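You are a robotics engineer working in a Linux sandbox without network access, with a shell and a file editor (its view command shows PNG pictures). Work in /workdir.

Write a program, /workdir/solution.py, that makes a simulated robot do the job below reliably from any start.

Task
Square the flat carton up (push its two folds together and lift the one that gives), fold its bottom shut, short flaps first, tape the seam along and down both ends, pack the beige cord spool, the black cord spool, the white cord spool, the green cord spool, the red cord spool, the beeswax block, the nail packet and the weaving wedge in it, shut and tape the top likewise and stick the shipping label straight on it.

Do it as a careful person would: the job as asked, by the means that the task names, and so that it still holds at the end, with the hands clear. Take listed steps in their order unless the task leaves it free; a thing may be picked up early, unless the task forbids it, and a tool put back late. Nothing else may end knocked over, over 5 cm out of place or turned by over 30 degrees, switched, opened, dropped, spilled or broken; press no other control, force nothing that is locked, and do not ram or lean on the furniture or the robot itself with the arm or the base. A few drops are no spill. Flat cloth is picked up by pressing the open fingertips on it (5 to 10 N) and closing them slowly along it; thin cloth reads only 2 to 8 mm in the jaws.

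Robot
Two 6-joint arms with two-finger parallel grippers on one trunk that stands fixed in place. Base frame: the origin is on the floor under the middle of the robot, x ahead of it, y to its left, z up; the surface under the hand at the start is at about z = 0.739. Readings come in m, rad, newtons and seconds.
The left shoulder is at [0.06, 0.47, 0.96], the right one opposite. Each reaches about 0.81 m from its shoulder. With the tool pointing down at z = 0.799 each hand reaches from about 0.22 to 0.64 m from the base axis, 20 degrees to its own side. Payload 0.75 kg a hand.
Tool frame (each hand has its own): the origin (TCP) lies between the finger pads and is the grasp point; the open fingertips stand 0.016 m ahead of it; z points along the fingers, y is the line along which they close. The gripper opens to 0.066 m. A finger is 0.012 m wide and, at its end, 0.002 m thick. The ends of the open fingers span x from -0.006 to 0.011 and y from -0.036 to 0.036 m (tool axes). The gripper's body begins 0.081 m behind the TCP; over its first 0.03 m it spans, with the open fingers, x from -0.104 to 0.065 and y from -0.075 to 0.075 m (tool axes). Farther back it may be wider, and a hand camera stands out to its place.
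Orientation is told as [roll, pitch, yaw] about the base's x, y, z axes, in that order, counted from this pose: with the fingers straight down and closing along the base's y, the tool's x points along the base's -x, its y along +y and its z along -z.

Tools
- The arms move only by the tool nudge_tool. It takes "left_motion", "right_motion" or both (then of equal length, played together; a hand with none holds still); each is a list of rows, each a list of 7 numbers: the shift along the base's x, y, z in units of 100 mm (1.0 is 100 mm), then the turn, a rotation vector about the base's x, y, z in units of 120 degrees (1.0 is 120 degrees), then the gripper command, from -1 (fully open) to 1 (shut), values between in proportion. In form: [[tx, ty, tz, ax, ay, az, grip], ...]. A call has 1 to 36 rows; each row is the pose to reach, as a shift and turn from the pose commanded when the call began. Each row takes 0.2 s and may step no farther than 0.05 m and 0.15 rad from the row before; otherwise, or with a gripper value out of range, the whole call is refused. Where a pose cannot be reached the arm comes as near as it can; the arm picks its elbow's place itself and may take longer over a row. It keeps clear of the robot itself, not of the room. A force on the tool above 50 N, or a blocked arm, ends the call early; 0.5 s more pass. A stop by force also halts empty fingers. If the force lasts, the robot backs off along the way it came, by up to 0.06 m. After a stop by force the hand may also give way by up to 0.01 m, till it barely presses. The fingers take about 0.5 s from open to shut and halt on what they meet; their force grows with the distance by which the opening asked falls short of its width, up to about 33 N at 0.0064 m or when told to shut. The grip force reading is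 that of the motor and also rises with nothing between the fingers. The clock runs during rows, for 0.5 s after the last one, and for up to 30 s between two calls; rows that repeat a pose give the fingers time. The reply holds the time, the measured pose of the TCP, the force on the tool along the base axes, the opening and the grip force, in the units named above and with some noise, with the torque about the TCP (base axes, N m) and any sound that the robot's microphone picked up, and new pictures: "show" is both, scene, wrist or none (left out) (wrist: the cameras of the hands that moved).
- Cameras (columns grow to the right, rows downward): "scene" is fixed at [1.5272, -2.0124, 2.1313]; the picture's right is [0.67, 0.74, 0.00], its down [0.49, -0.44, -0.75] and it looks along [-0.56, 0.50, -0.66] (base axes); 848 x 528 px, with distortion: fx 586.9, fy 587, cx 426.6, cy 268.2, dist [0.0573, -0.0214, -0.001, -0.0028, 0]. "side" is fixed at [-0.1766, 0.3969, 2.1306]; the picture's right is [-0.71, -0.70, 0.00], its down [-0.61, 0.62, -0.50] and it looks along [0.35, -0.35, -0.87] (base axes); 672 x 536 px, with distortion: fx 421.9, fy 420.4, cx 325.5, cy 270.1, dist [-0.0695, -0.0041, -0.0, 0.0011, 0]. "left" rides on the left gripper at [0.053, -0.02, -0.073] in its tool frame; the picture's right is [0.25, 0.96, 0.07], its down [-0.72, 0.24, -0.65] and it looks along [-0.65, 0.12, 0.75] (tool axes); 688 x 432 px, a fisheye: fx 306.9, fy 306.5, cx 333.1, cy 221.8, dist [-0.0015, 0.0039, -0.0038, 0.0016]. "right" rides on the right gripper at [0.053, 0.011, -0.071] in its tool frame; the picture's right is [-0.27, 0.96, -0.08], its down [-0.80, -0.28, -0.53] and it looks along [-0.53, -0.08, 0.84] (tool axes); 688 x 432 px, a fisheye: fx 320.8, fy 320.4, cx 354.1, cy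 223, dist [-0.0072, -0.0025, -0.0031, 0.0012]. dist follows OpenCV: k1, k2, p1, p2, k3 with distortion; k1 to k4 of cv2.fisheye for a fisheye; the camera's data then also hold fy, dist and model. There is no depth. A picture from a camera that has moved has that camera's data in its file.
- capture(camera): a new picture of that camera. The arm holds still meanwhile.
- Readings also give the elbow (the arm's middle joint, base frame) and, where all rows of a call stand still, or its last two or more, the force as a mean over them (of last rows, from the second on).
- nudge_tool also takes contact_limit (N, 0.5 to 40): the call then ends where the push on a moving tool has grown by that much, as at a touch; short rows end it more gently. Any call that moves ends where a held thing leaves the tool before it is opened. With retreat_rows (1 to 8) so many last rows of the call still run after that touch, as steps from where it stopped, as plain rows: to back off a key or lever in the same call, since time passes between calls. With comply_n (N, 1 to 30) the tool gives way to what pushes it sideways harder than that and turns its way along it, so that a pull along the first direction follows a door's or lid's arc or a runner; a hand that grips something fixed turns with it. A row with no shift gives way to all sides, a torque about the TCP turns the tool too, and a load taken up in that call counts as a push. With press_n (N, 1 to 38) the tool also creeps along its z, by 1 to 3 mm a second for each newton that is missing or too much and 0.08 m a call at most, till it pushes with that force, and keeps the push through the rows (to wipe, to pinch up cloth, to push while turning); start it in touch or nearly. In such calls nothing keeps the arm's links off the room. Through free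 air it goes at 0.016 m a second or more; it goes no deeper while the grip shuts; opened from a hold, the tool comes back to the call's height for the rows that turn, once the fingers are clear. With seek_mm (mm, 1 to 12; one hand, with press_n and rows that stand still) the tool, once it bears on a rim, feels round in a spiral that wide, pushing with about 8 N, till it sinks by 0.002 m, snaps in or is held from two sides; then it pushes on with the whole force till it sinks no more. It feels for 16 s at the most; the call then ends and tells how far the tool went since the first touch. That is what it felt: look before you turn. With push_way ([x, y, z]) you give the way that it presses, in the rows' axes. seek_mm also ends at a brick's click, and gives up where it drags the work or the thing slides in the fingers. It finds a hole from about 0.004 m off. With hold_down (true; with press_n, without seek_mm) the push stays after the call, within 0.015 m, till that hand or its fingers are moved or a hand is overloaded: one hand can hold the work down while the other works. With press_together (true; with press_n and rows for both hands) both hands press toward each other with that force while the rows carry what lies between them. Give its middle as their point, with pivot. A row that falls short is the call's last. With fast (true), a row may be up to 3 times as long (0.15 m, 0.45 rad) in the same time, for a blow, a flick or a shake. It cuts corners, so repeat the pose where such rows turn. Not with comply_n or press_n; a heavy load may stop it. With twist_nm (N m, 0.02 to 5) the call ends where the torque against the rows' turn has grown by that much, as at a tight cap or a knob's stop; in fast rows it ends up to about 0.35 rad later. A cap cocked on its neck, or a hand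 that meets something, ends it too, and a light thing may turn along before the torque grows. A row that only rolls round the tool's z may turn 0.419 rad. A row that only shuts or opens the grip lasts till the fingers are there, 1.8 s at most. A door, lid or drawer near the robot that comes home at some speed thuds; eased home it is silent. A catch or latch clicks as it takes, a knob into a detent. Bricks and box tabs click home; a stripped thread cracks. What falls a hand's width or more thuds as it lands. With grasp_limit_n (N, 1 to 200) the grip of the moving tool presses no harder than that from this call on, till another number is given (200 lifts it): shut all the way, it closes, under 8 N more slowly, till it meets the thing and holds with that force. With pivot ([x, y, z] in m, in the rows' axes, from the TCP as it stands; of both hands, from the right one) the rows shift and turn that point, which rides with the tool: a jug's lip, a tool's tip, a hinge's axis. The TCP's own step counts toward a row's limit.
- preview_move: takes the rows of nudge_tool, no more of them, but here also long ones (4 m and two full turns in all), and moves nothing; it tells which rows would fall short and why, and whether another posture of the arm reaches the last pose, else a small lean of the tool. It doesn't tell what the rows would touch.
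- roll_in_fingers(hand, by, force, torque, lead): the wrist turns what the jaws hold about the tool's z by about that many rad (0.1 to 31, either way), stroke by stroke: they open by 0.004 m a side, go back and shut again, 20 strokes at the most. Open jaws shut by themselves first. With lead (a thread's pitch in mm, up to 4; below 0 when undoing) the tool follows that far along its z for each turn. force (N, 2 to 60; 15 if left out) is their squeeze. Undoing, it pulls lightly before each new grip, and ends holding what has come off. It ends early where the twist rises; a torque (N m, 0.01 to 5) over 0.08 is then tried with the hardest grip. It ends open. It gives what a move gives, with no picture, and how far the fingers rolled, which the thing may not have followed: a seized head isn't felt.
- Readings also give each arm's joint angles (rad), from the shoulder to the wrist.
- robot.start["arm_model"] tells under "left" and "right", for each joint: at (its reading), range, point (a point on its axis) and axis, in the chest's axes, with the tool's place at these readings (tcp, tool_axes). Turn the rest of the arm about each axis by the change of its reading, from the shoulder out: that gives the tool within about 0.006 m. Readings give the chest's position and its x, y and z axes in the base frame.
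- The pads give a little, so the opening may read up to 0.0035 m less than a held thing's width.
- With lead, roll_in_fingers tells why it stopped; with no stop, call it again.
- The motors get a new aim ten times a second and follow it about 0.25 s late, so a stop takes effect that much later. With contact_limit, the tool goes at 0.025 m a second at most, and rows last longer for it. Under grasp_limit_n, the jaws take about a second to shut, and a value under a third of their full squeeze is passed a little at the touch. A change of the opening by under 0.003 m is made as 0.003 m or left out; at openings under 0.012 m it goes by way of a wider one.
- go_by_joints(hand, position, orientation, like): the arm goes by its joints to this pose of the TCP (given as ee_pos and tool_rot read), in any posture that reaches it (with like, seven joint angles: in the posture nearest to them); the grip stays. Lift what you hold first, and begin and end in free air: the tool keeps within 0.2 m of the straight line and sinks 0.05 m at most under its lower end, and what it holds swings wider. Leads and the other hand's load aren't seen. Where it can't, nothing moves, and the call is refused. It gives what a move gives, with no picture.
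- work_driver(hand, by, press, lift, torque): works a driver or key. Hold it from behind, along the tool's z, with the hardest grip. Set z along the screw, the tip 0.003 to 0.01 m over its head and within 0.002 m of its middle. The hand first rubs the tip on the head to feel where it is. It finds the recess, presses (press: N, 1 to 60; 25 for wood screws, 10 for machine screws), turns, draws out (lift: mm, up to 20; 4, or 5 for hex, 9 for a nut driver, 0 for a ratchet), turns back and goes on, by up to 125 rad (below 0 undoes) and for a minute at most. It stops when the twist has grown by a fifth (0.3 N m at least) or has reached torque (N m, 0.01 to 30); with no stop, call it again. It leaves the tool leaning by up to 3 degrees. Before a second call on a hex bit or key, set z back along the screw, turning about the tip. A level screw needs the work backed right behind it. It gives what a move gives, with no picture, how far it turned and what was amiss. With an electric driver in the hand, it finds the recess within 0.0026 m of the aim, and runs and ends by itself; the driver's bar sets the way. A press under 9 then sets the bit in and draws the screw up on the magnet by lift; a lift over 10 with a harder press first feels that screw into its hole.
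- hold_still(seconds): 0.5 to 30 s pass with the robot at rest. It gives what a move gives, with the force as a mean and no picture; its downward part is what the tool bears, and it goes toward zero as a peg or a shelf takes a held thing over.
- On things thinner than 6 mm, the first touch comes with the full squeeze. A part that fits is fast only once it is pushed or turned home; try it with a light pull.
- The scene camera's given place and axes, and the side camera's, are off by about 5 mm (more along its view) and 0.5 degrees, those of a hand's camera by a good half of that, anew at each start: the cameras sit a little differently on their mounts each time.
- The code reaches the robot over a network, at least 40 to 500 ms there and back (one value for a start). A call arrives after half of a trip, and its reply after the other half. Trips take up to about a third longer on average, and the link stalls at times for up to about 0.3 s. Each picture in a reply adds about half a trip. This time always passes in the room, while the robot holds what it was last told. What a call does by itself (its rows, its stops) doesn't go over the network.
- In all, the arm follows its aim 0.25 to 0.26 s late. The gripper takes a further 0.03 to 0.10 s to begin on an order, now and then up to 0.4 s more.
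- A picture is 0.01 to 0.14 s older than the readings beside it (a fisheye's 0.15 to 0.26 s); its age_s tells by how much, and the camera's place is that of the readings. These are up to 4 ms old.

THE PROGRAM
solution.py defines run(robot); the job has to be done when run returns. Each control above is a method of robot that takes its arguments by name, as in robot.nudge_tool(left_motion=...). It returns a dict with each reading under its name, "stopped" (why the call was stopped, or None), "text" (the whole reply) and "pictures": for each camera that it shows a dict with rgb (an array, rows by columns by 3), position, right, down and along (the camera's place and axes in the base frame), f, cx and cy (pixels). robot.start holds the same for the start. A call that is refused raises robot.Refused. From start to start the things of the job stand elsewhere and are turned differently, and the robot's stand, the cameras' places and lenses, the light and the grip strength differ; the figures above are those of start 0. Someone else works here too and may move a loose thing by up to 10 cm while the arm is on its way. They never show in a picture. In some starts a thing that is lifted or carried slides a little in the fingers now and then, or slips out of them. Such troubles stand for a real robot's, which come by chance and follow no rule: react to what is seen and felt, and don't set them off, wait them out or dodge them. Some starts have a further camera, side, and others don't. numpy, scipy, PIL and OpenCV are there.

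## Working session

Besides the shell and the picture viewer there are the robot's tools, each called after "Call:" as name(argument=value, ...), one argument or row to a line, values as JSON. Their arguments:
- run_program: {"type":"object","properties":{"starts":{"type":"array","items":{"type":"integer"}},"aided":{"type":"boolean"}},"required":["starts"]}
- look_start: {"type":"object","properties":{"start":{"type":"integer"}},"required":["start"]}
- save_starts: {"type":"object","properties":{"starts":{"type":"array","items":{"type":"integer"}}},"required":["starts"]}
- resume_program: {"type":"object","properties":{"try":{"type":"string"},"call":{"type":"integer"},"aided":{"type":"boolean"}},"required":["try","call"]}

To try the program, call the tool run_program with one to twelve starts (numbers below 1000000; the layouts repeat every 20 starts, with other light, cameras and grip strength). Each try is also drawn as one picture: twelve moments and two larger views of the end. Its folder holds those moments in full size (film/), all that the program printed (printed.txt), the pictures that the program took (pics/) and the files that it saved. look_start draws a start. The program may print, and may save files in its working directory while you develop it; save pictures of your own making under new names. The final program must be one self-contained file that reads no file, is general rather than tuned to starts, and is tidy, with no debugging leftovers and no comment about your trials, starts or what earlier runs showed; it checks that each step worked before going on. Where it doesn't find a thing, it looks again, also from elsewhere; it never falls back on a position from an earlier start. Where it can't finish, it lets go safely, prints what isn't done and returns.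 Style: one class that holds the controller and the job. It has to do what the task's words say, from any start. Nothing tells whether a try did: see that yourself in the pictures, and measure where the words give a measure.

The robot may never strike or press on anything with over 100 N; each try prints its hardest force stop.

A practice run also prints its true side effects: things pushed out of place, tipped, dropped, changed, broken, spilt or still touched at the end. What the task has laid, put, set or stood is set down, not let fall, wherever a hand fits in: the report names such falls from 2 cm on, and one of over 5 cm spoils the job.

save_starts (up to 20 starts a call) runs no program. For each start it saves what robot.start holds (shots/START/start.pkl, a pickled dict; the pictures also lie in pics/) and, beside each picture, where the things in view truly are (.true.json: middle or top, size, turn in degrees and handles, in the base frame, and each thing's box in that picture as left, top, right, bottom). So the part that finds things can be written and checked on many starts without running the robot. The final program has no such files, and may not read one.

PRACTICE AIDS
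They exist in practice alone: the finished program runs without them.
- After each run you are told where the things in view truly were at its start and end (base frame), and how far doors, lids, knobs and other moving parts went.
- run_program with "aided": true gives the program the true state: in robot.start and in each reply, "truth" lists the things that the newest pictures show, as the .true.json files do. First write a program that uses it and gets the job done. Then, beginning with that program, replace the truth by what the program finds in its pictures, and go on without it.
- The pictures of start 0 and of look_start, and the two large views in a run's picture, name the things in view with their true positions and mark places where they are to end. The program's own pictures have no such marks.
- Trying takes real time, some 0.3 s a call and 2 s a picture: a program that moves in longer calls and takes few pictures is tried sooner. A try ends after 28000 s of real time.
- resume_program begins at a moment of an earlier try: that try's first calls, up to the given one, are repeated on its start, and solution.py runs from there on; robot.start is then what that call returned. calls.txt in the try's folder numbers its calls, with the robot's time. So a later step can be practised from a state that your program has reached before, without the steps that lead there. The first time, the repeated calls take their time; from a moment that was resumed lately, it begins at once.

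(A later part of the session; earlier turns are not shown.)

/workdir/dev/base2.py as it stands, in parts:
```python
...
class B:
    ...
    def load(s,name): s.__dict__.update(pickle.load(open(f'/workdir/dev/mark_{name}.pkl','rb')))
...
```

View /tmp/m.png

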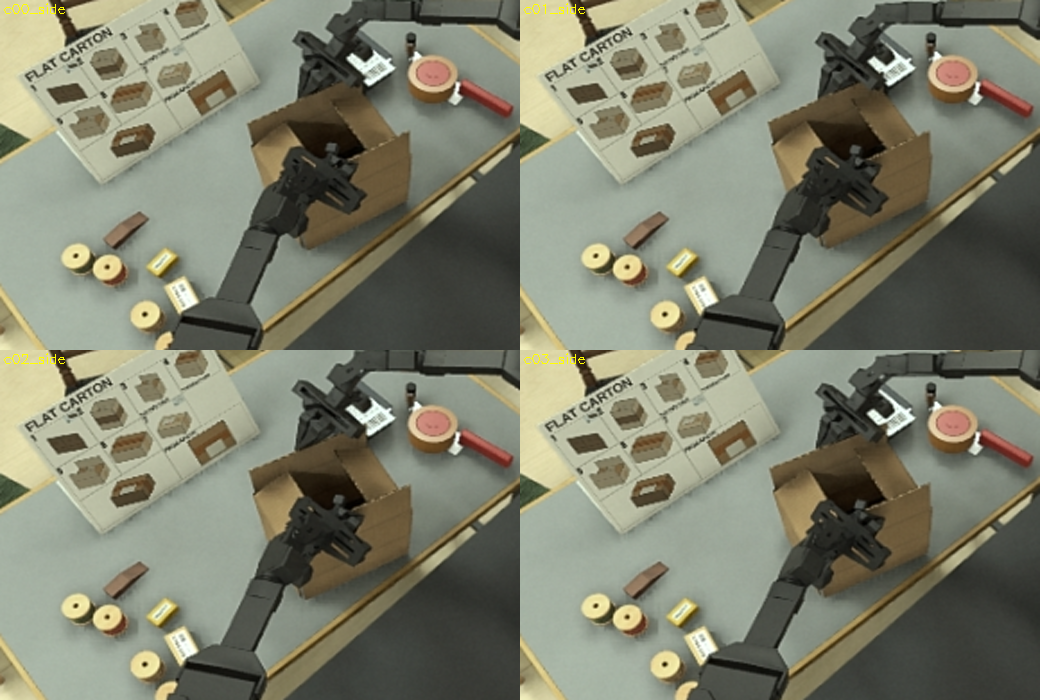

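```bash
cd /workdir && ls dev dev/src runs
```

```text
dev:
base0.py
base1.py
base2.py
cal1.pkl
cal1.py
cal2.py
cal3.py
calib.pkl
cam0.py
dry.py
e1.py
e10.py
e2.py
e3.py
e4.py
e5.py
e6.py
e7.py
e8.py
e9.py
fr.py
kin0.py
l.sh
mark_air.pkl
mark_down.pkl
mark_flap0.pkl
mark_gun.pkl
mark_held.pkl
mark_shut0.pkl
mark_sq90.pkl
mark_stand.pkl
mark_stand0.pkl
mark_stand11.pkl
mark_stand3.pkl
mark_tape1.pkl
mk.sh
mont.py
src
t1.py
t2.py
t3.py
t4.py
v.py

dev/src:
00_head.py

runs:
002_start0
003_start0
004_start0
004_start11
004_start3
005_start0
006_start0
007_start0
008_start0
009_start0
010_start0
011_start0
012_start0
013_start0
014_start0
015_start0
016_start0
017_start0
018_start0
018_start11
018_start3
019_start0
020_start0
```

```bash
cd /workdir && cat dev/src/00_head.py && cat dev/base2.py && cat dev/e10.py && cat dev/mk.sh dev/l.sh dev/dry.py
```

```text
"""Square up a flat carton, tape its bottom, pack it, tape its top and label it."""
import cv2
import numpy as np
from scipy.ndimage import map_coordinates
from scipy.optimize import least_squares
from scipy.spatial.transform import Rotation

X, Y, Z = np.eye(3)
DOWN = np.diag([-1.0, 1.0, -1.0])
HANDS = ("left", "right")
SIDE = {"left": 1, "right": -1}
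JOINTS = [0, 1, 3, 4, 5, 6]
OPEN = 0.066


def unit(v):
    v = np.asarray(v, float)
    return v / np.linalg.norm(v, axis=-1, keepdims=True)


def exp_rot(w):
    return cv2.Rodrigues(np.asarray(w, float))[0]


def log_rot(R):
    return Rotation.from_matrix(R).as_rotvec()


def rot(axis, degrees):
    return exp_rot(unit(axis) * np.radians(degrees))


def tool_axes(z, y):
    """Tool axes with the fingers along z, closing as nearly along y as they can."""
    z = unit(z)
    y = unit(y - z * np.dot(y, z))
    return np.stack([np.cross(y, z), y, z], 1)


def arm_of(model, chest):
    return dict(at=np.array(model["at"])[JOINTS], range=np.array(model["range"])[JOINTS],
                point=np.array(model["point"])[JOINTS] + chest, axis=unit(np.array(model["axis"])[JOINTS]),
                tcp=np.array(model["tcp"]) + chest,
                tool=Rotation.from_matrix(np.array(model["tool_axes"]).T).as_matrix())


def chain(arm, q):
    """TCP, tool axes, and a point on and the direction of each joint's axis."""
    R, t, points, axes = np.eye(3), np.zeros(3), np.empty((6, 3)), np.empty((6, 3))
    for i in range(6):
        points[i], axes[i] = R @ arm["point"][i] + t, R @ arm["axis"][i]
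        R = R @ exp_rot(arm["axis"][i] * (q[i] - arm["at"][i]))
        t = points[i] - R @ arm["point"][i]
    return R @ arm["tcp"] + t, R @ arm["tool"], points, axes


def jacobian(p, points, axes):
    return np.r_[np.cross(axes, p - points).T, axes.T]


def solve_ik(arm, p, R, q):
    """Joint angles near q that give the pose, or None."""
    weight = np.array([1, 1, 1, 0.2, 0.2, 0.2])
    low, high = arm["range"][:, 0] + 0.04, arm["range"][:, 1] - 0.04
    low[2] = 0.3
    for _ in range(80):
        at, turned, points, axes = chain(arm, q)
        miss = np.r_[p - at, log_rot(R @ turned.T)] * weight
        if np.abs(miss).max() < 1e-4:
            return q
        J = jacobian(at, points, axes) * weight[:, None]
        step = J.T @ np.linalg.solve(J @ J.T + 1e-5 * np.eye(6), miss)
        q = np.clip(q + step * min(1, 0.3 / np.abs(step).max()), low, high)
    return None


import pickle, os, time, sys
np.set_printoptions(precision=3,suppress=True,linewidth=200)
LOG=open('log.txt','w',buffering=1)
def log(*a): print(*a,file=LOG)
def tip(p,R,y=0,g=None,f=None):
    r=(p-R@[.003,y,.015],R)
    return r+(g,f) if f is not None else r if g is None else r+(g,)
class B:
    K=np.array([78,230,280,56,130,30.]); LAG=np.array([.0026,.012,.008,.004,.0055,.003]); BIAS=np.array([0,.0155,.0087,0,0,0])
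    def __init__(s,robot):
        s.r=robot; s.o=robot.start; s.log=[]; s.calls=[]; s.t0=time.time(); s.n=0
        s.st=int(os.getcwd().split('start')[-1].split('_')[0])
        S=pickle.load(open(f'/workdir/shots/{s.st%20}/start.pkl','rb'))
        s.arm={h:arm_of(S['arm_model'][h],S['chest position']) for h in HANDS}
        C=pickle.load(open('/workdir/dev/calib.pkl','rb'))[s.st]; s.off={h:C[h][:6] for h in HANDS}; s.F=C['F']
        s.aim={h:s.q(h) for h in HANDS}; s.sent={h:s.q(h)-s.off[h] for h in HANDS}; s.trim={h:np.zeros(6) for h in HANDS}
        s.push={h:np.zeros(3) for h in HANDS}; s.lead={h:np.zeros(6) for h in HANDS}
        s.at={h:np.array([0,0,.012]) for h in HANDS}; s.w={h:0 for h in HANDS}; s.com=np.array([-.06,.01,-.008])
        s.gap={h:0 if s.o[h+'_finger_force']>3 else s.o[h+'_finger_gap'] for h in HANDS}
    def q(s,h): return np.array(s.o[h+'_joint angles'])[JOINTS]+s.off[h]
    def pose(s,h): return chain(s.arm[h],s.q(h))[:2]
    def goal(s,h): return chain(s.arm[h],s.aim[h])[:2]
    def move(s,step=0.025,turn=.1,hold=0,**kw):
        goals={h:kw.pop(h) for h in HANDS if h in kw}
        goals={h:(g if isinstance(g,list) else [g]) for h,g in goals.items()}
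        path={h:[] for h in goals}; last={h:s.goal(h) for h in goals}; q=dict(s.aim)
        for k in range(max(map(len,goals.values()))):
            n=1
            for h,g in goals.items():
                p0,R0=last[h]; g=g[min(k,len(g)-1)]
                n=max(n,int(np.ceil(np.linalg.norm(g[0]-p0)/step)),int(np.ceil(np.linalg.norm(log_rot(g[1]@R0.T))/turn)),int(np.ceil(np.linalg.norm(g[3]-s.push[h])/4)) if len(g)>3 else 0)
            for h,g in goals.items():
                p0,R0=last[h]; g=g[min(k,len(g)-1)]
                if len(g)>2 and g[2] is not None: s.gap[h]=g[2]
                f0=s.push[h]
                if len(g)>3: s.push[h]=np.array(g[3],float)
                w=log_rot(g[1]@R0.T)
                for i in range(1,n+1):
                    qq=solve_ik(s.arm[h],p0+(g[0]-p0)*i/n,exp_rot(w*i/n)@R0,q[h])
                    if qq is None: raise RuntimeError(f'no ik {h} wp{k} {i}/{n} {g[0]} {q[h]}')
                    q[h]=qq; path[h].append((qq,s.gap[h],f0+(s.push[h]-f0)*i/n))
                last[h]=(np.array(g[0],float),g[1])
        for h in path: path[h]+=[path[h][-1]]*hold
        return s.play(path,**kw)
    def play(s,path,quiet=False,**kw):
        N=len(next(iter(path.values())))
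        for a in range(0,N,36):
            args={}
            for h in path:
                p0,R0=chain(s.arm[h],s.sent[h])[:2]; rows=[]; qs=[s.sent[h]]
                for q,g,*f in path[h][a:a+36]:
                    p,R,P,A=chain(s.arm[h],q); ff=(jacobian(p+R@s.at[h],P,A)[:3].T@(f[0] if f else s.push[h])+jacobian(p+R@s.com,P,A)[2]*s.w[h])/s.K
                    s.lead[h]=np.clip(s.lead[h]+3*(q-s.aim[h]),-s.LAG,s.LAG); s.aim[h]=q; s.sent[h]=q-s.off[h]+s.trim[h]+s.lead[h]-s.BIAS+ff; p,R=chain(s.arm[h],s.sent[h])[:2]; qs.append(s.sent[h])
                    rows.append([*(p-p0)*10,*log_rot(R@R0.T)/np.radians(120),float(np.clip(1-2*g/OPEN,-1,1))])
                args[h+'_motion']=rows; s.calls.append([h,np.array(qs),s.q(h)-s.off[h]])
            s.o=s.r.nudge_tool(**args,**kw); s.n+=1
            for i,h in enumerate(path):
                s.calls[i-len(path)]+=[s.q(h)-s.off[h],np.r_[s.o[h+'_wrist_force'],s.o[h+'_ft_torque']]]
                if not quiet: s.say(h)
            s.extra()
            if s.o['stopped']:
                for h in path: s.aim[h]=s.q(h); s.sent[h]=s.q(h)-s.off[h]; s.trim[h]=np.zeros(6)
                break
        return s.o
    def settle(s,*hs,tol=.0015,n=5):
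        for i in range(n):
            bad=[h for h in hs if np.linalg.norm(s.pose(h)[0]-s.goal(h)[0])>tol]
            if not bad: break
            for h in bad: s.trim[h]=s.trim[h]+np.clip(s.aim[h]-s.q(h),-.04,.04)
            s.play({h:[(s.aim[h],s.gap[h])]*2 for h in bad},quiet=True)
        for h in hs: s.say(h)
    def extra(s):
        for l in s.o['text'].split('\n'):
            if not l.startswith(('left_','right_','time','chest','left joints allow','right joints allow','stops so far')): log('   TEXT:',l)
    def say(s,h):
        p,R=s.pose(h); a,b=s.goal(h)
        log('#%d'%s.n,h[0],'t%.0f'%s.o['time'],p,'e',((p-a)*1000).round().astype(int),np.degrees(log_rot(R@b.T)).round(1),'F',np.round(s.o[h+'_wrist_force']).astype(int),'gap%.0f'%(s.o[h+'_finger_gap']*1000),'q',s.q(h).round(1))
    def ik(s,h,p,R,like=None):
        sol=[]
        for q4 in(0,1.5,-1.5,2.8,-2.8):
            for q5 in(1,-1):
                for q6 in(-2,0,2):
                    q=solve_ik(s.arm[h],p,R,np.array([.5,.4,1.6,q4,q5,q6]))
                    if q is not None: sol.append(q)
        like=np.array([0,0,0,0,1.,0]) if like is None else like
        return min(sol,key=lambda q:((q-like)**2).sum())
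    def jump(s,h,p,R,like=None):
        q=s.ik(h,np.array(p,float),R,like); s.aim[h]=q; s.trim[h]=np.zeros(6); s.sent[h]=q-s.off[h]-s.BIAS; p,R=chain(s.arm[h],s.sent[h])[:2]
        s.o=s.r.go_by_joints(hand=h,position=list(p),orientation=list(Rotation.from_matrix(R@DOWN).as_euler('xyz')),like=list(np.insert(s.sent[h],2,0))); s.n+=1
        s.say(h); s.extra()
    def grip(s,h,g,hold=3,**kw): return s.move(**{h:(*s.goal(h),g)},hold=hold,**kw)
    def shift(s,h,d,**kw): p,R=s.goal(h); return s.move(**{h:(p+d,R)},**kw)
    def wait(s,t): s.o=s.r.hold_still(seconds=t); s.n+=1; s.extra()
    def cap(s,c,name=None):
        o=s.r.capture(camera=c); s.n+=1
        s.log.append((c,{k:v for k,v in s.o.items() if k!='pictures'},o))
        cv2.imwrite('c%02d_%s.png'%(len(s.log)-1,c),o['pictures'][c]['rgb'][...,::-1]); log('  cap',len(s.log)-1,c)
        if 'truth' in o: s.truth(o)
        return o
    def truth(s,o=None,show=True):
        o=o or s.o
        T={t['name'].replace('flat carton ',''):t for t in o.get('truth') or []}
        if show:
            c=T.get('flat carton',{}); i=T.get('inside',{})
            log('   TRUTH',c.get('centre'),c.get('yaw'),c.get('tilt'),i.get('top'),i.get('yaw'),' '.join('%s=%.0f'%(n[0]+n.split()[1][0].upper(),t['now']) for n,t in T.items() if 'now' in t and abs(t['now'])>.5))
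        return T
    def mark(s,name):
        pickle.dump({k:v for k,v in s.__dict__.items() if k not in('r','o','log','calls')},open(f'/workdir/dev/mark_{name}.pkl','wb')); log('MARK',name,s.n)
    def load(s,name): s.__dict__.update(pickle.load(open(f'/workdir/dev/mark_{name}.pkl','rb')))
    def save(s): pickle.dump((s.log,s.calls),open('log.pkl','wb'))
def run(robot):
    b=B(robot)
    try: exp(b)
    except Exception as e:
        import traceback; log(traceback.format_exc()[-700:])
    finally: b.save()
def gun(b):
    T=b.truth(show=False); g=T.get('red tape gun')
    if g:
        p,R=b.pose('right'); log('   GUN',g['centre'],g['yaw'],g['tilt'],'in tool c',R.T@(g['centre']-p),'h',[R.T@(np.array(h)-p) for h in g.get('handles',[])])
    for k,t in T.items():
        if 'tape' in k and 'gun' not in k: log('   ',t)
ROL=np.array([-.191,-.0375,-.011])
def gpose(P,lead,lean,f=(0,0,0)):
    R=rot(np.cross(Z,lead),lean)@tool_axes(np.cross(lead,Z),-lead)
    return (np.array(P)-R@ROL,R,0,f)
def boxpose(b):
    T=b.truth(show=False); c=np.array(T['flat carton']['centre']); i=np.array(T['inside']['top'])
    w=unit(np.array([t['axis'] for n,t in T.items() if n.endswith('wall')][0])); w*=np.sign(w@(i-c))
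    return c,w,unit(i-c-w*(w@(i-c)))
def exp(b):
    c,u,v=b.F; zt=c[2]; u,v=X,Y
    def side(h,tilt,yaw=0,roll=0):
        k=SIDE[h]; return rot(Z,k*yaw)@rot(u,-k*tilt)@tool_axes(-Z,v)@rot(Z,-k*roll)
    def go(W,**k):
        b.move(left=[w[0] for w in W],right=[w[1] for w in W],**{'step':.008,'quiet':True,**k}); b.truth()
    M=np.array([.375,.002,zt+.1824])
    def fl(a,r,dy=0):
        a=np.radians(a); return [tip(M+k*(.12+dy-r*np.sin(a)+.004*np.cos(a))*Y+(r*np.cos(a)+.004*np.sin(a))*Z,side(h,np.interp(a,[0,2,2.4],[65,35,22]),0,90),g=0) for h,k in SIDE.items()]
    def lf(a,r,dy=0):
        a=np.radians(a); return [tip(M-k*(.085+dy-r*np.sin(a)+.007*np.cos(a))*X+(.0045+r*np.cos(a)+.005*np.sin(a))*Z,side(h,45,10*k,90)) for h,k in SIDE.items()]
    for h,g in zip(HANDS,fl(40,.075)): b.jump(h,*g[:2],like=np.array([.4,.3,1.8,1.2,1,1.2])); b.gap[h]=0
    def longs():
        go([fl(30,.13),lf(0,.11,.015),lf(0,.068,.015)],step=.02)
        for A in((0,10,20,30),(40,50,60),(70,80,90)): go([lf(a,np.interp(a,[0,90],[.068,.06])) for a in A],quiet=A[-1]<90)
        b.cap('side')
    longs()
    go([lf(a,.062) for a in range(90,9,-10)]); b.cap('side')
    go([lf(a,.062) for a in range(10,91,10)]); b.wait(20); 
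    go([lf(a,.062) for a in range(90,39,-10)])
    go([lf(a,.062) for a in range(40,91,10)]); b.wait(30); 
    go([lf(a,.062) for a in range(90,39,-10)])
    go([lf(a,.062) for a in range(40,111,10)],quiet=False); b.wait(20); b.cap('side')
    go([lf(a,.062) for a in range(110,39,-10)]); b.wait(30); b.cap('side'); b.mark('shut0')
cd /workdir; cat dev/src/00_head.py dev/base2.py dev/$1.py > solution.py; python3 dev/dry.py $2
cd /workdir; rm -f /tmp/m.png; d=$(ls -dt runs/*|head -1); echo $d; cut -c1-${W:-200} $d/log.txt | grep -v '^  cap' | sed 's/ q \[.*//' | uniq | tail -${1:-60}
python3 - $d ${2:-3} <<'P'
import sys,glob,cv2,numpy as np
I=[]
for f in sorted(glob.glob(sys.argv[1]+'/c[0-9]*.png')):
    im=cv2.imread(f)
    im=cv2.resize(im[175:385,110:400] if 'side' in f else im[60:235,520:760] if 'scene' in f else im,(520,350),interpolation=cv2.INTER_CUBIC)
    cv2.putText(im,f.split('/')[-1][:-4],(3,13),0,.45,(0,255,255),1); I.append(im)
n=min(int(sys.argv[2]),len(I))
while len(I)%n: I.append(I[0]*0)
cv2.imwrite('/tmp/m.png',np.vstack([np.hstack(I[i:i+n]) for i in range(0,len(I),n)]))
P
import sys,os,pickle
st=sys.argv[1] if len(sys.argv)>1 else '0'
os.makedirs(f'/tmp/dry_start{st}',exist_ok=True); os.chdir(f'/tmp/dry_start{st}')
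G={}; exec(open('/workdir/solution.py').read(),G); np=G['np']
class R:
    start=pickle.load(open(f'/workdir/shots/{st}/start.pkl','rb'))
    def o(s,**k):
        o=dict(s.start); o['text']=''; o['stopped']=None; o['truth']=[]
        for h in('left','right'): o[h+'_joint angles']=np.insert(b.aim[h]-b.off[h],2,0)
        return o
    nudge_tool=go_by_joints=hold_still=o
b=G['B'](R()); b.cap=lambda *a:None; b.mark=lambda *a:None; b.dry=True
try: G['exp'](b); print('dry ok',b.n)
except Exception as e:
    import traceback; print('DRY FAIL',[f.lineno for f in traceback.extract_tb(e.__traceback__)][1:3],repr(e)[:300])
```

```bash
cd /workdir && cut -c1-220 runs/019_start0/log.txt | tail -40; cat runs/019_start0/calls.txt | cut -c1-100 | tail -25; cut -c1-220 runs/020_start0/log.txt | head -30
```

```text
   TRUTH [0.305, -0.042, 0.876] -99.0 90 [0.391, -0.055, 0.92] -99.0 rW=128 lW=128
   TRUTH [0.294, -0.001, 0.876] -90.0 90 [0.38, -0.001, 0.92] -90.0 lW=91 rW=91
   TRUTH [0.294, -0.001, 0.876] -90.0 90 [0.38, -0.001, 0.92] -90.0 lW=91 rW=91
   TRUTH [0.312, -0.052, 0.876] -100.0 90 [0.397, -0.066, 0.92] -100.0 rW=135 lW=135 bW=45
   TRUTH [0.294, -0.003, 0.876] -91.0 90 [0.381, -0.004, 0.92] -91.0 lW=94 rW=94
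   TRUTH [0.294, -0.003, 0.876] -91.0 90 [0.381, -0.004, 0.92] -91.0 lW=94 rW=94
   TRUTH [0.294, -0.003, 0.876] -91.0 90 [0.381, -0.004, 0.92] -91.0 lW=94 rW=94
  cap 0 side
   TRUTH [0.294, -0.003, 0.876] -91.0 90 [0.381, -0.004, 0.92] -91.0 lW=94 rW=94
   TRUTH [0.294, -0.003, 0.876] -91.0 90 [0.381, -0.004, 0.92] -91.0 rB=2 lB=2 rW=90 lW=90
MARK flap0 28
to 30
   TRUTH [0.294, -0.003, 0.876] -91.0 90 [0.381, -0.004, 0.92] -91.0 lB=26 rB=26 rW=90 lW=90
   TRUTH [0.29, -0.002, 0.876] -91.0 90 [0.377, -0.004, 0.92] -91.0 lB=10 rB=10 rW=90 lW=90
to 90
   TRUTH [0.294, -0.002, 0.876] -89.0 90 [0.381, -0.001, 0.92] -89.0 lB=89 rB=79 lW=90 rW=90 bB=2
   TRUTH [0.283, -0.002, 0.876] -91.0 90 [0.37, -0.003, 0.92] -91.0 rB=41 lB=46 rW=91 lW=91 bB=1
#33 l t125 [0.382 0.064 0.916] e [ 1 -2  3] [-0.4 -0.2  0.2] F [-3  3  3] gap0 q [0.7 0.4 1.7 0.9 0.7 1.7]
#33 r t125 [ 0.381 -0.07   0.917] e [0 4 4] [ 0.6 -0.4  0.1] F [-2 -2  4] gap0 q [0.7 0.4 1.8 0.9 0.7 1.7]
   TRUTH [0.288, 0.001, 0.876] -90.0 90 [0.374, 0.0, 0.92] -90.0 rB=110 lB=108 rW=92 lW=92 bW=88
  cap 1 side
   TRUTH [0.288, 0.001, 0.876] -90.0 90 [0.374, 0.0, 0.92] -90.0 rB=110 lB=108 lW=92 bW=88
  cap 2 left
   TRUTH [0.288, 0.001, 0.876] -90.0 90 [0.374, 0.0, 0.92] -90.0 rB=111 lB=108 rW=92 lW=92 bW=88
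   TRUTH [0.288, 0.001, 0.876] -90.0 90 [0.374, 0.0, 0.92] -90.0 lB=59 rB=60 rW=92 lW=92
  cap 3 side
   TRUTH [0.288, 0.001, 0.876] -90.0 90 [0.374, 0.0, 0.92] -90.0 lB=59 rB=60 rW=92 lW=92
14 37.0 s nudge_tool
15 39.5 s nudge_tool
16 42.6 s nudge_tool
17 45.6 s nudge_tool
18 56.4 s hold_still
19 56.8 s capture
20 60.0 s nudge_tool
21 80.9 s hold_still
22 84.0 s nudge_tool
23 95.0 s hold_still
24 98.3 s nudge_tool
25 101.6 s nudge_tool
26 104.7 s nudge_tool
27 105.1 s capture
28 107.2 s nudge_tool
29 109.5 s nudge_tool
30 111.9 s nudge_tool
31 116.7 s nudge_tool
32 120.6 s nudge_tool
33 125.4 s nudge_tool
34 125.8 s capture
35 126.4 s capture
36 130.6 s nudge_tool
37 141.6 s hold_still
38 142.0 s capture
#1 l t144 [0.375 0.091 0.981] e [ 0  0 -7] [0.5 0.6 0. ] F [ 2 -2 -3] gap0 q [0.6 0.2 1.9 1.2 0.8 1.4]
#2 r t145 [ 0.373 -0.088  0.981] e [-2 -1 -7] [-0.5  0.7  0.2] F [ 1  0 -4] gap0 q [0.6 0.2 1.9 1.2 0.8 1.5]
   TRUTH [0.288, 0.001, 0.876] -90.0 90 [0.374, 0.0, 0.92] -90.0 bW=88 lB=59 rB=60
   TRUTH [0.295, -0.003, 0.876] -100.0 90 [0.381, -0.018, 0.92] -100.0 bB=4 fB=5 bW=90 lB=59 rB=60
   TEXT: stopped in row 6 (right hand): the arm was blocked (hand on something outside); the commanded pose is now the measured one
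   TRUTH [0.302, -0.015, 0.876] -103.0 90 [0.386, -0.035, 0.92] -103.0 fB=4 bB=4 bW=90 lB=59 rB=60
#6 l t157 [ 0.3   -0.009  1.   ] e [-47 -23  60] [-3.6 -1.7 -5.5] F [-1  2 -1] gap0 q [1.  0.2 1.7 0.8 0.5 2.1]
#6 r t157 [ 0.481 -0.063  0.998] e [ 78 -52  59] [ 3.  -4.9 -9.2] F [-4 -2  0] gap0 q [0.6 0.5 1.3 0.8 1.  1.7]
   TEXT: stopped in row 14 (right hand): the arm was blocked (hand on something outside); the commanded pose is now the measured one
   TRUTH [0.304, -0.016, 0.876] -104.0 90 [0.388, -0.036, 0.92] -104.0 fB=4 bB=4 bW=90 lB=59 rB=60
  cap 0 side
   TRUTH [0.304, -0.016, 0.876] -104.0 90 None None fB=4 bB=4 bW=90 lB=59 rB=60 lW=90
   TEXT: stopped in row 15 (right hand): the arm was blocked (hand on something outside); the commanded pose is now the measured one
   TRUTH [0.305, -0.017, 0.876] -104.0 90 None None fB=4 bB=4 bW=90 lB=59 rB=60 lW=90
  cap 1 side
   TRUTH [0.305, -0.017, 0.876] -104.0 90 None None fB=4 bB=4 bW=90 lB=59 rB=60 lW=90
   TEXT: stopped in row 22 (right hand): the arm was blocked (hand on something outside); the commanded pose is now the measured one
   TRUTH [0.3, -0.014, 0.876] -105.0 90 None None fB=4 bB=4 bW=90 rB=60 lB=59 rW=90
   TEXT: stopped in row 15 (right hand): the arm was blocked (hand on something outside); the commanded pose is now the measured one
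   TRUTH [0.302, -0.015, 0.876] -105.0 90 None None fB=4 bB=4 bW=90 rB=60 lB=59 rW=90
   TEXT: stopped in row 19 (right hand): the arm was blocked (hand on something outside); the commanded pose is now the measured one
   TRUTH [0.302, -0.012, 0.876] -106.0 90 None None fB=4 bB=4 rB=60 bW=90 lB=59 rW=90
   TEXT: stopped in row 15 (right hand): the arm was blocked (hand on something outside); the commanded pose is now the measured one
   TRUTH [0.303, -0.013, 0.876] -106.0 90 None None fB=4 bB=4 rB=60 bW=90 lB=59 rW=90
#16 l t237 [ 0.294 -0.016  0.991] e [-54 -31  73] [-3.2 -2.7 -7.4] F [-1  2  0] gap0 q [1.  0.2 1.7 0.8 0.5 2. ]
#16 r t237 [ 0.474 -0.054  1.013] e [ 73 -43  95] [ 5.4 -6.6 -8.7] F [-5 -5 -1] gap0 q [0.6 0.5 1.3 0.9 0.9 1.7]
   TEXT: stopped in row 19 (right hand): the arm was blocked (hand on something outside); the commanded pose is now the measured one
   TRUTH [0.302, -0.012, 0.876] -106.0 90 None None fB=4 bB=4 rB=60 lB=59 bW=90 rW=90
  cap 2 side
   TRUTH [0.302, -0.012, 0.876] -106.0 90 [0.385, -0.037, 0.92] -106.0 fB=4 bB=3 rB=60 lB=59 bW=90
```

```bash
cd /workdir && python3 -c "
import json
d=json.load(open('shots/0/pics/000_scene.true.json')) if __import__('os').path.exists('shots/0/pics/000_scene.true.json') else None
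import glob
print(glob.glob('shots/0/*')+glob.glob('shots/0/pics/*'))
if d:
  for t in d['things']: print(t)
"; cat dev/e9.py; cat dev/e7.py
```

```text
['shots/0/start.pkl', 'shots/0/pics', 'shots/0/pics/000_scene.png', 'shots/0/pics/000_left.json', 'shots/0/pics/000_left.png', 'shots/0/pics/000_side.true.json', 'shots/0/pics/000_scene.json', 'shots/0/pics/000_scene.true.json', 'shots/0/pics/000_right.true.json', 'shots/0/pics/000_right.png', 'shots/0/pics/000_left.true.json', 'shots/0/pics/000_side.json', 'shots/0/pics/000_right.json', 'shots/0/pics/000_side.png']
{'name': 'flat carton', 'centre': [0.435, 0.1, 0.741], 'size': [0.24, 0.101, 0.004], 'yaw': -93.0, 'tilt': 0, 'foot_top_z': [0.739, 0.743]}
{'name': 'beige cord spool', 'centre': [0.423, 0.411, 0.761], 'size': [0.054, 0.054, 0.045], 'yaw': -72.0, 'tilt': 0, 'foot_top_z': [0.739, 0.784], 'box': [647, 137, 662, 151]}
{'name': 'flat carton inside', 'top': [0.39, 0.102, 0.828], 'size': [0.228, 0.158], 'yaw': -93.0}
{'name': 'black cord spool', 'centre': [0.318, 0.325, 0.761], 'size': [0.054, 0.054, 0.045], 'yaw': -52.0, 'tilt': 0, 'foot_top_z': [0.739, 0.784], 'box': [617, 135, 631, 149]}
{'name': 'white cord spool', 'centre': [0.34, 0.416, 0.761], 'size': [0.054, 0.054, 0.045], 'yaw': 34.0, 'tilt': 0, 'foot_top_z': [0.739, 0.784], 'box': [632, 130, 647, 144]}
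{'name': 'green cord spool', 'centre': [0.618, 0.433, 0.761], 'size': [0.054, 0.054, 0.045], 'yaw': 58.0, 'tilt': 0, 'foot_top_z': [0.739, 0.784], 'box': [688, 151, 704, 166]}
{'name': 'red cord spool', 'centre': [0.554, 0.403, 0.761], 'size': [0.054, 0.054, 0.045], 'yaw': 98.0, 'tilt': 0, 'foot_top_z': [0.739, 0.784], 'box': [671, 148, 687, 163]}
{'name': 'beeswax block', 'centre': [0.501, 0.32, 0.751], 'size': [0.056, 0.033, 0.024], 'yaw': -81.0, 'tilt': 0, 'foot_top_z': [0.739, 0.763], 'box': [651, 154, 665, 165]}
{'name': 'nail packet', 'centre': [0.411, 0.338, 0.755], 'size': [0.072, 0.043, 0.031], 'yaw': -13.0, 'tilt': 0, 'foot_top_z': [0.739, 0.771], 'box': [632, 142, 652, 158]}
{'name': 'weaving wedge', 'centre': [0.619, 0.325, 0.749], 'size': [0.094, 0.029, 0.02], 'yaw': -83.0, 'tilt': 0, 'foot_top_z': [0.739, 0.759], 'box': [674, 162, 690, 177]}
{'name': 'shipping label', 'centre': [0.565, -0.292, 0.814], 'size': [0.076, 0.114, 0.0], 'yaw': -93.0, 'tilt': 0, 'foot_top_z': [0.814, 0.815], 'box': [571, 197, 608, 218]}
{'name': 'flat carton back bottom flap', 'centre': [0.332, -0.065, 0.751], 'handles': [[0.295, -0.102, 0.751]], 'moves': 'turns', 'axis': [-0.05, -1.0, 0.0], 'pivot': [0.375, -0.067, 0.751], 'now': 0.0, 'shut_open': [90.0, 0.0], 'box': [548, 162, 599, 189]}
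{'name': 'flat carton front bottom flap', 'centre': [0.341, 0.105, 0.741], 'handles': [[0.308, 0.145, 0.741]], 'moves': 'turns', 'axis': [0.05, 1.0, 0.0], 'pivot': [0.384, 0.102, 0.741], 'now': 0.0, 'shut_open': [90.0, 0.0]}
{'name': 'flat carton left bottom flap', 'centre': [0.347, 0.14, 0.748], 'handles': [[0.31, 0.114, 0.749]], 'moves': 'turns', 'axis': [-0.05, -1.0, 0.03], 'pivot': [0.39, 0.137, 0.748], 'now': 0.0, 'shut_open': [90.0, 0.0], 'box': [586, 151, 624, 170]}
{'name': 'flat carton back wall', 'centre': [0.426, -0.07, 0.751], 'moves': 'turns', 'axis': [-1.0, 0.05, 0.0], 'pivot': [0.42, -0.19, 0.749], 'now': 178.0, 'shut_open': [90.0, 0.0], 'box': [563, 170, 618, 199]}
{'name': 'flat carton left wall', 'centre': [0.436, 0.135, 0.748], 'moves': 'turns', 'axis': [-1.0, 0.05, 0.0], 'pivot': [0.432, 0.05, 0.749], 'now': 2.0, 'shut_open': [90.0, 0.0], 'box': [601, 158, 642, 179]}
def exp(b):
    c,u,v=b.F; c=c-.018*u; A=c+.12*v; C=c-.29*v; zt=c[2]; dry=hasattr(b,'dry')
    def side(h,tilt,yaw=0,roll=0):
        k=SIDE[h]; return rot(Z,k*yaw)@rot(u,-k*tilt)@tool_axes(-Z,v)@rot(Z,-k*roll)
    RL=side('left',26); RR=side('right',30)
    b.jump('left',*tip(A+.02*v+.06*Z,RL)); b.jump('right',*tip(C-.02*v+.06*Z,RR))
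    b.move(left=tip(A+.01*v+.004*Z,RL,g=0),right=tip(C-.01*v+.009*Z,RR,g=0),step=.01)
    def at(a,F):
        a=np.radians(a); P=c-(.122)*v+.0027*Z+.17*(-v*np.cos(a)+Z*np.sin(a)); e=unit(A-P)
        return tip(A+.003*Z+.002*v,RL,f=-F*e),tip(P,RR,f=F*e)
    def go(W,**k):
        b.move(left=[w[0] for w in W],right=[w[1] for w in W],**{'step':.005,'quiet':True,**k}); b.truth()
        P=[p+R@[.003,0,.015] for p,R in map(b.pose,HANDS)]
        try: cc,w,n=boxpose(b); log('#',b.n,'span %.4f'%np.linalg.norm(P[0]-P[1]),'along',(P-cc)@w,'w',w)
        except Exception: pass
    def arc(L,**k): go([at(*x) for x in L],**k)
    arc([(2,0),(2,5)],hold=1); arc([(2,22)],hold=1)
    arc([(6,22),(10,20),(14,15),(20,12),(30,7)])
    if not dry: assert b.truth()['left wall']['now']>15
    y0=np.degrees(np.arctan2(-v[0],v[1]))
    def hold(x,z,th,F,tilt,roll,yaw):
        M=np.array([x,0,zt+z]); yaw=yaw-y0*min(1,roll/60); e=rot(Z,yaw)@v; L=np.hypot(.24+.17*np.cos(np.radians(th)),.17*np.sin(np.radians(th)))+.004
        return [tip(M+k*L/2*e,side(h,tilt,k*yaw*.35,roll),f=-k*F*e+.6*Z*(F>0)) for h,k in SIDE.items()]
    k=dict(step=.008,turn=.08)
    go([hold(.41,.10,42,1,40,0,0)],**k)
    go([hold(.40,.15,46,1,50,30,0)],**k)
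    go([hold(.39,.178,50,1,55,60,0)],**k)
    go([hold(.38,.17,55,1,60,90,10)],**k)
    go([hold(.38,.158,65,1,60,90,35)],**k)
    go([hold(.38,.155,90,0,60,90,35)],**k)
    for th in(40,110,60,127,70): go([hold(.38,.155,th,0,60,90,35)],**k)
    b.wait(10); b.cap('side' if 'side' in b.r.start['pictures'] else 'scene'); b.mark('stand%d'%b.st)
def gun(b):
    T=b.truth(show=False); g=T.get('red tape gun')
    if g:
        p,R=b.pose('right'); log('   GUN',g['centre'],g['yaw'],g['tilt'],'in tool c',R.T@(g['centre']-p),'h',[R.T@(np.array(h)-p) for h in g.get('handles',[])])
    log('   ',[ (k,t) for k,t in T.items() if 'tape' in k and 'gun' not in k])
def exp(b):
    c,u,v=b.F; zt=c[2]
    a=rot(Z,6.5)@X; bb=np.cross(Z,a); H=np.array([.322,-.429,zt])
    R=tool_axes(-Z,bb); P=H+.04*a+.018*Z
    b.jump('right',P+.1*Z,R); b.move(right=(P+.05*Z,R,.045)); b.move(right=(P,R),step=.01); b.settle('right')
    b.cap('right'); gun(b)
    b.grip('right',0,hold=4); gun(b)
    b.shift('right',.02*Z,step=.004); gun(b); b.shift('right',.15*Z,step=.015); gun(b); b.wait(3); gun(b); b.say('right')
    b.cap('right')
    R2=tool_axes(rot(Z,75)@X,rot(Z,-15)@X)
    b.move(right=([.42,-.25,1.05],rot(Z,60)@R))
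    b.move(right=([.45,-.05,1.05],R2)); gun(b)
    b.jump('left',[.45,.14,.86],tool_axes(-Y-.1*Z,X)); b.cap('left'); b.cap('right'); b.cap('side')
    b.mark('gun')
```

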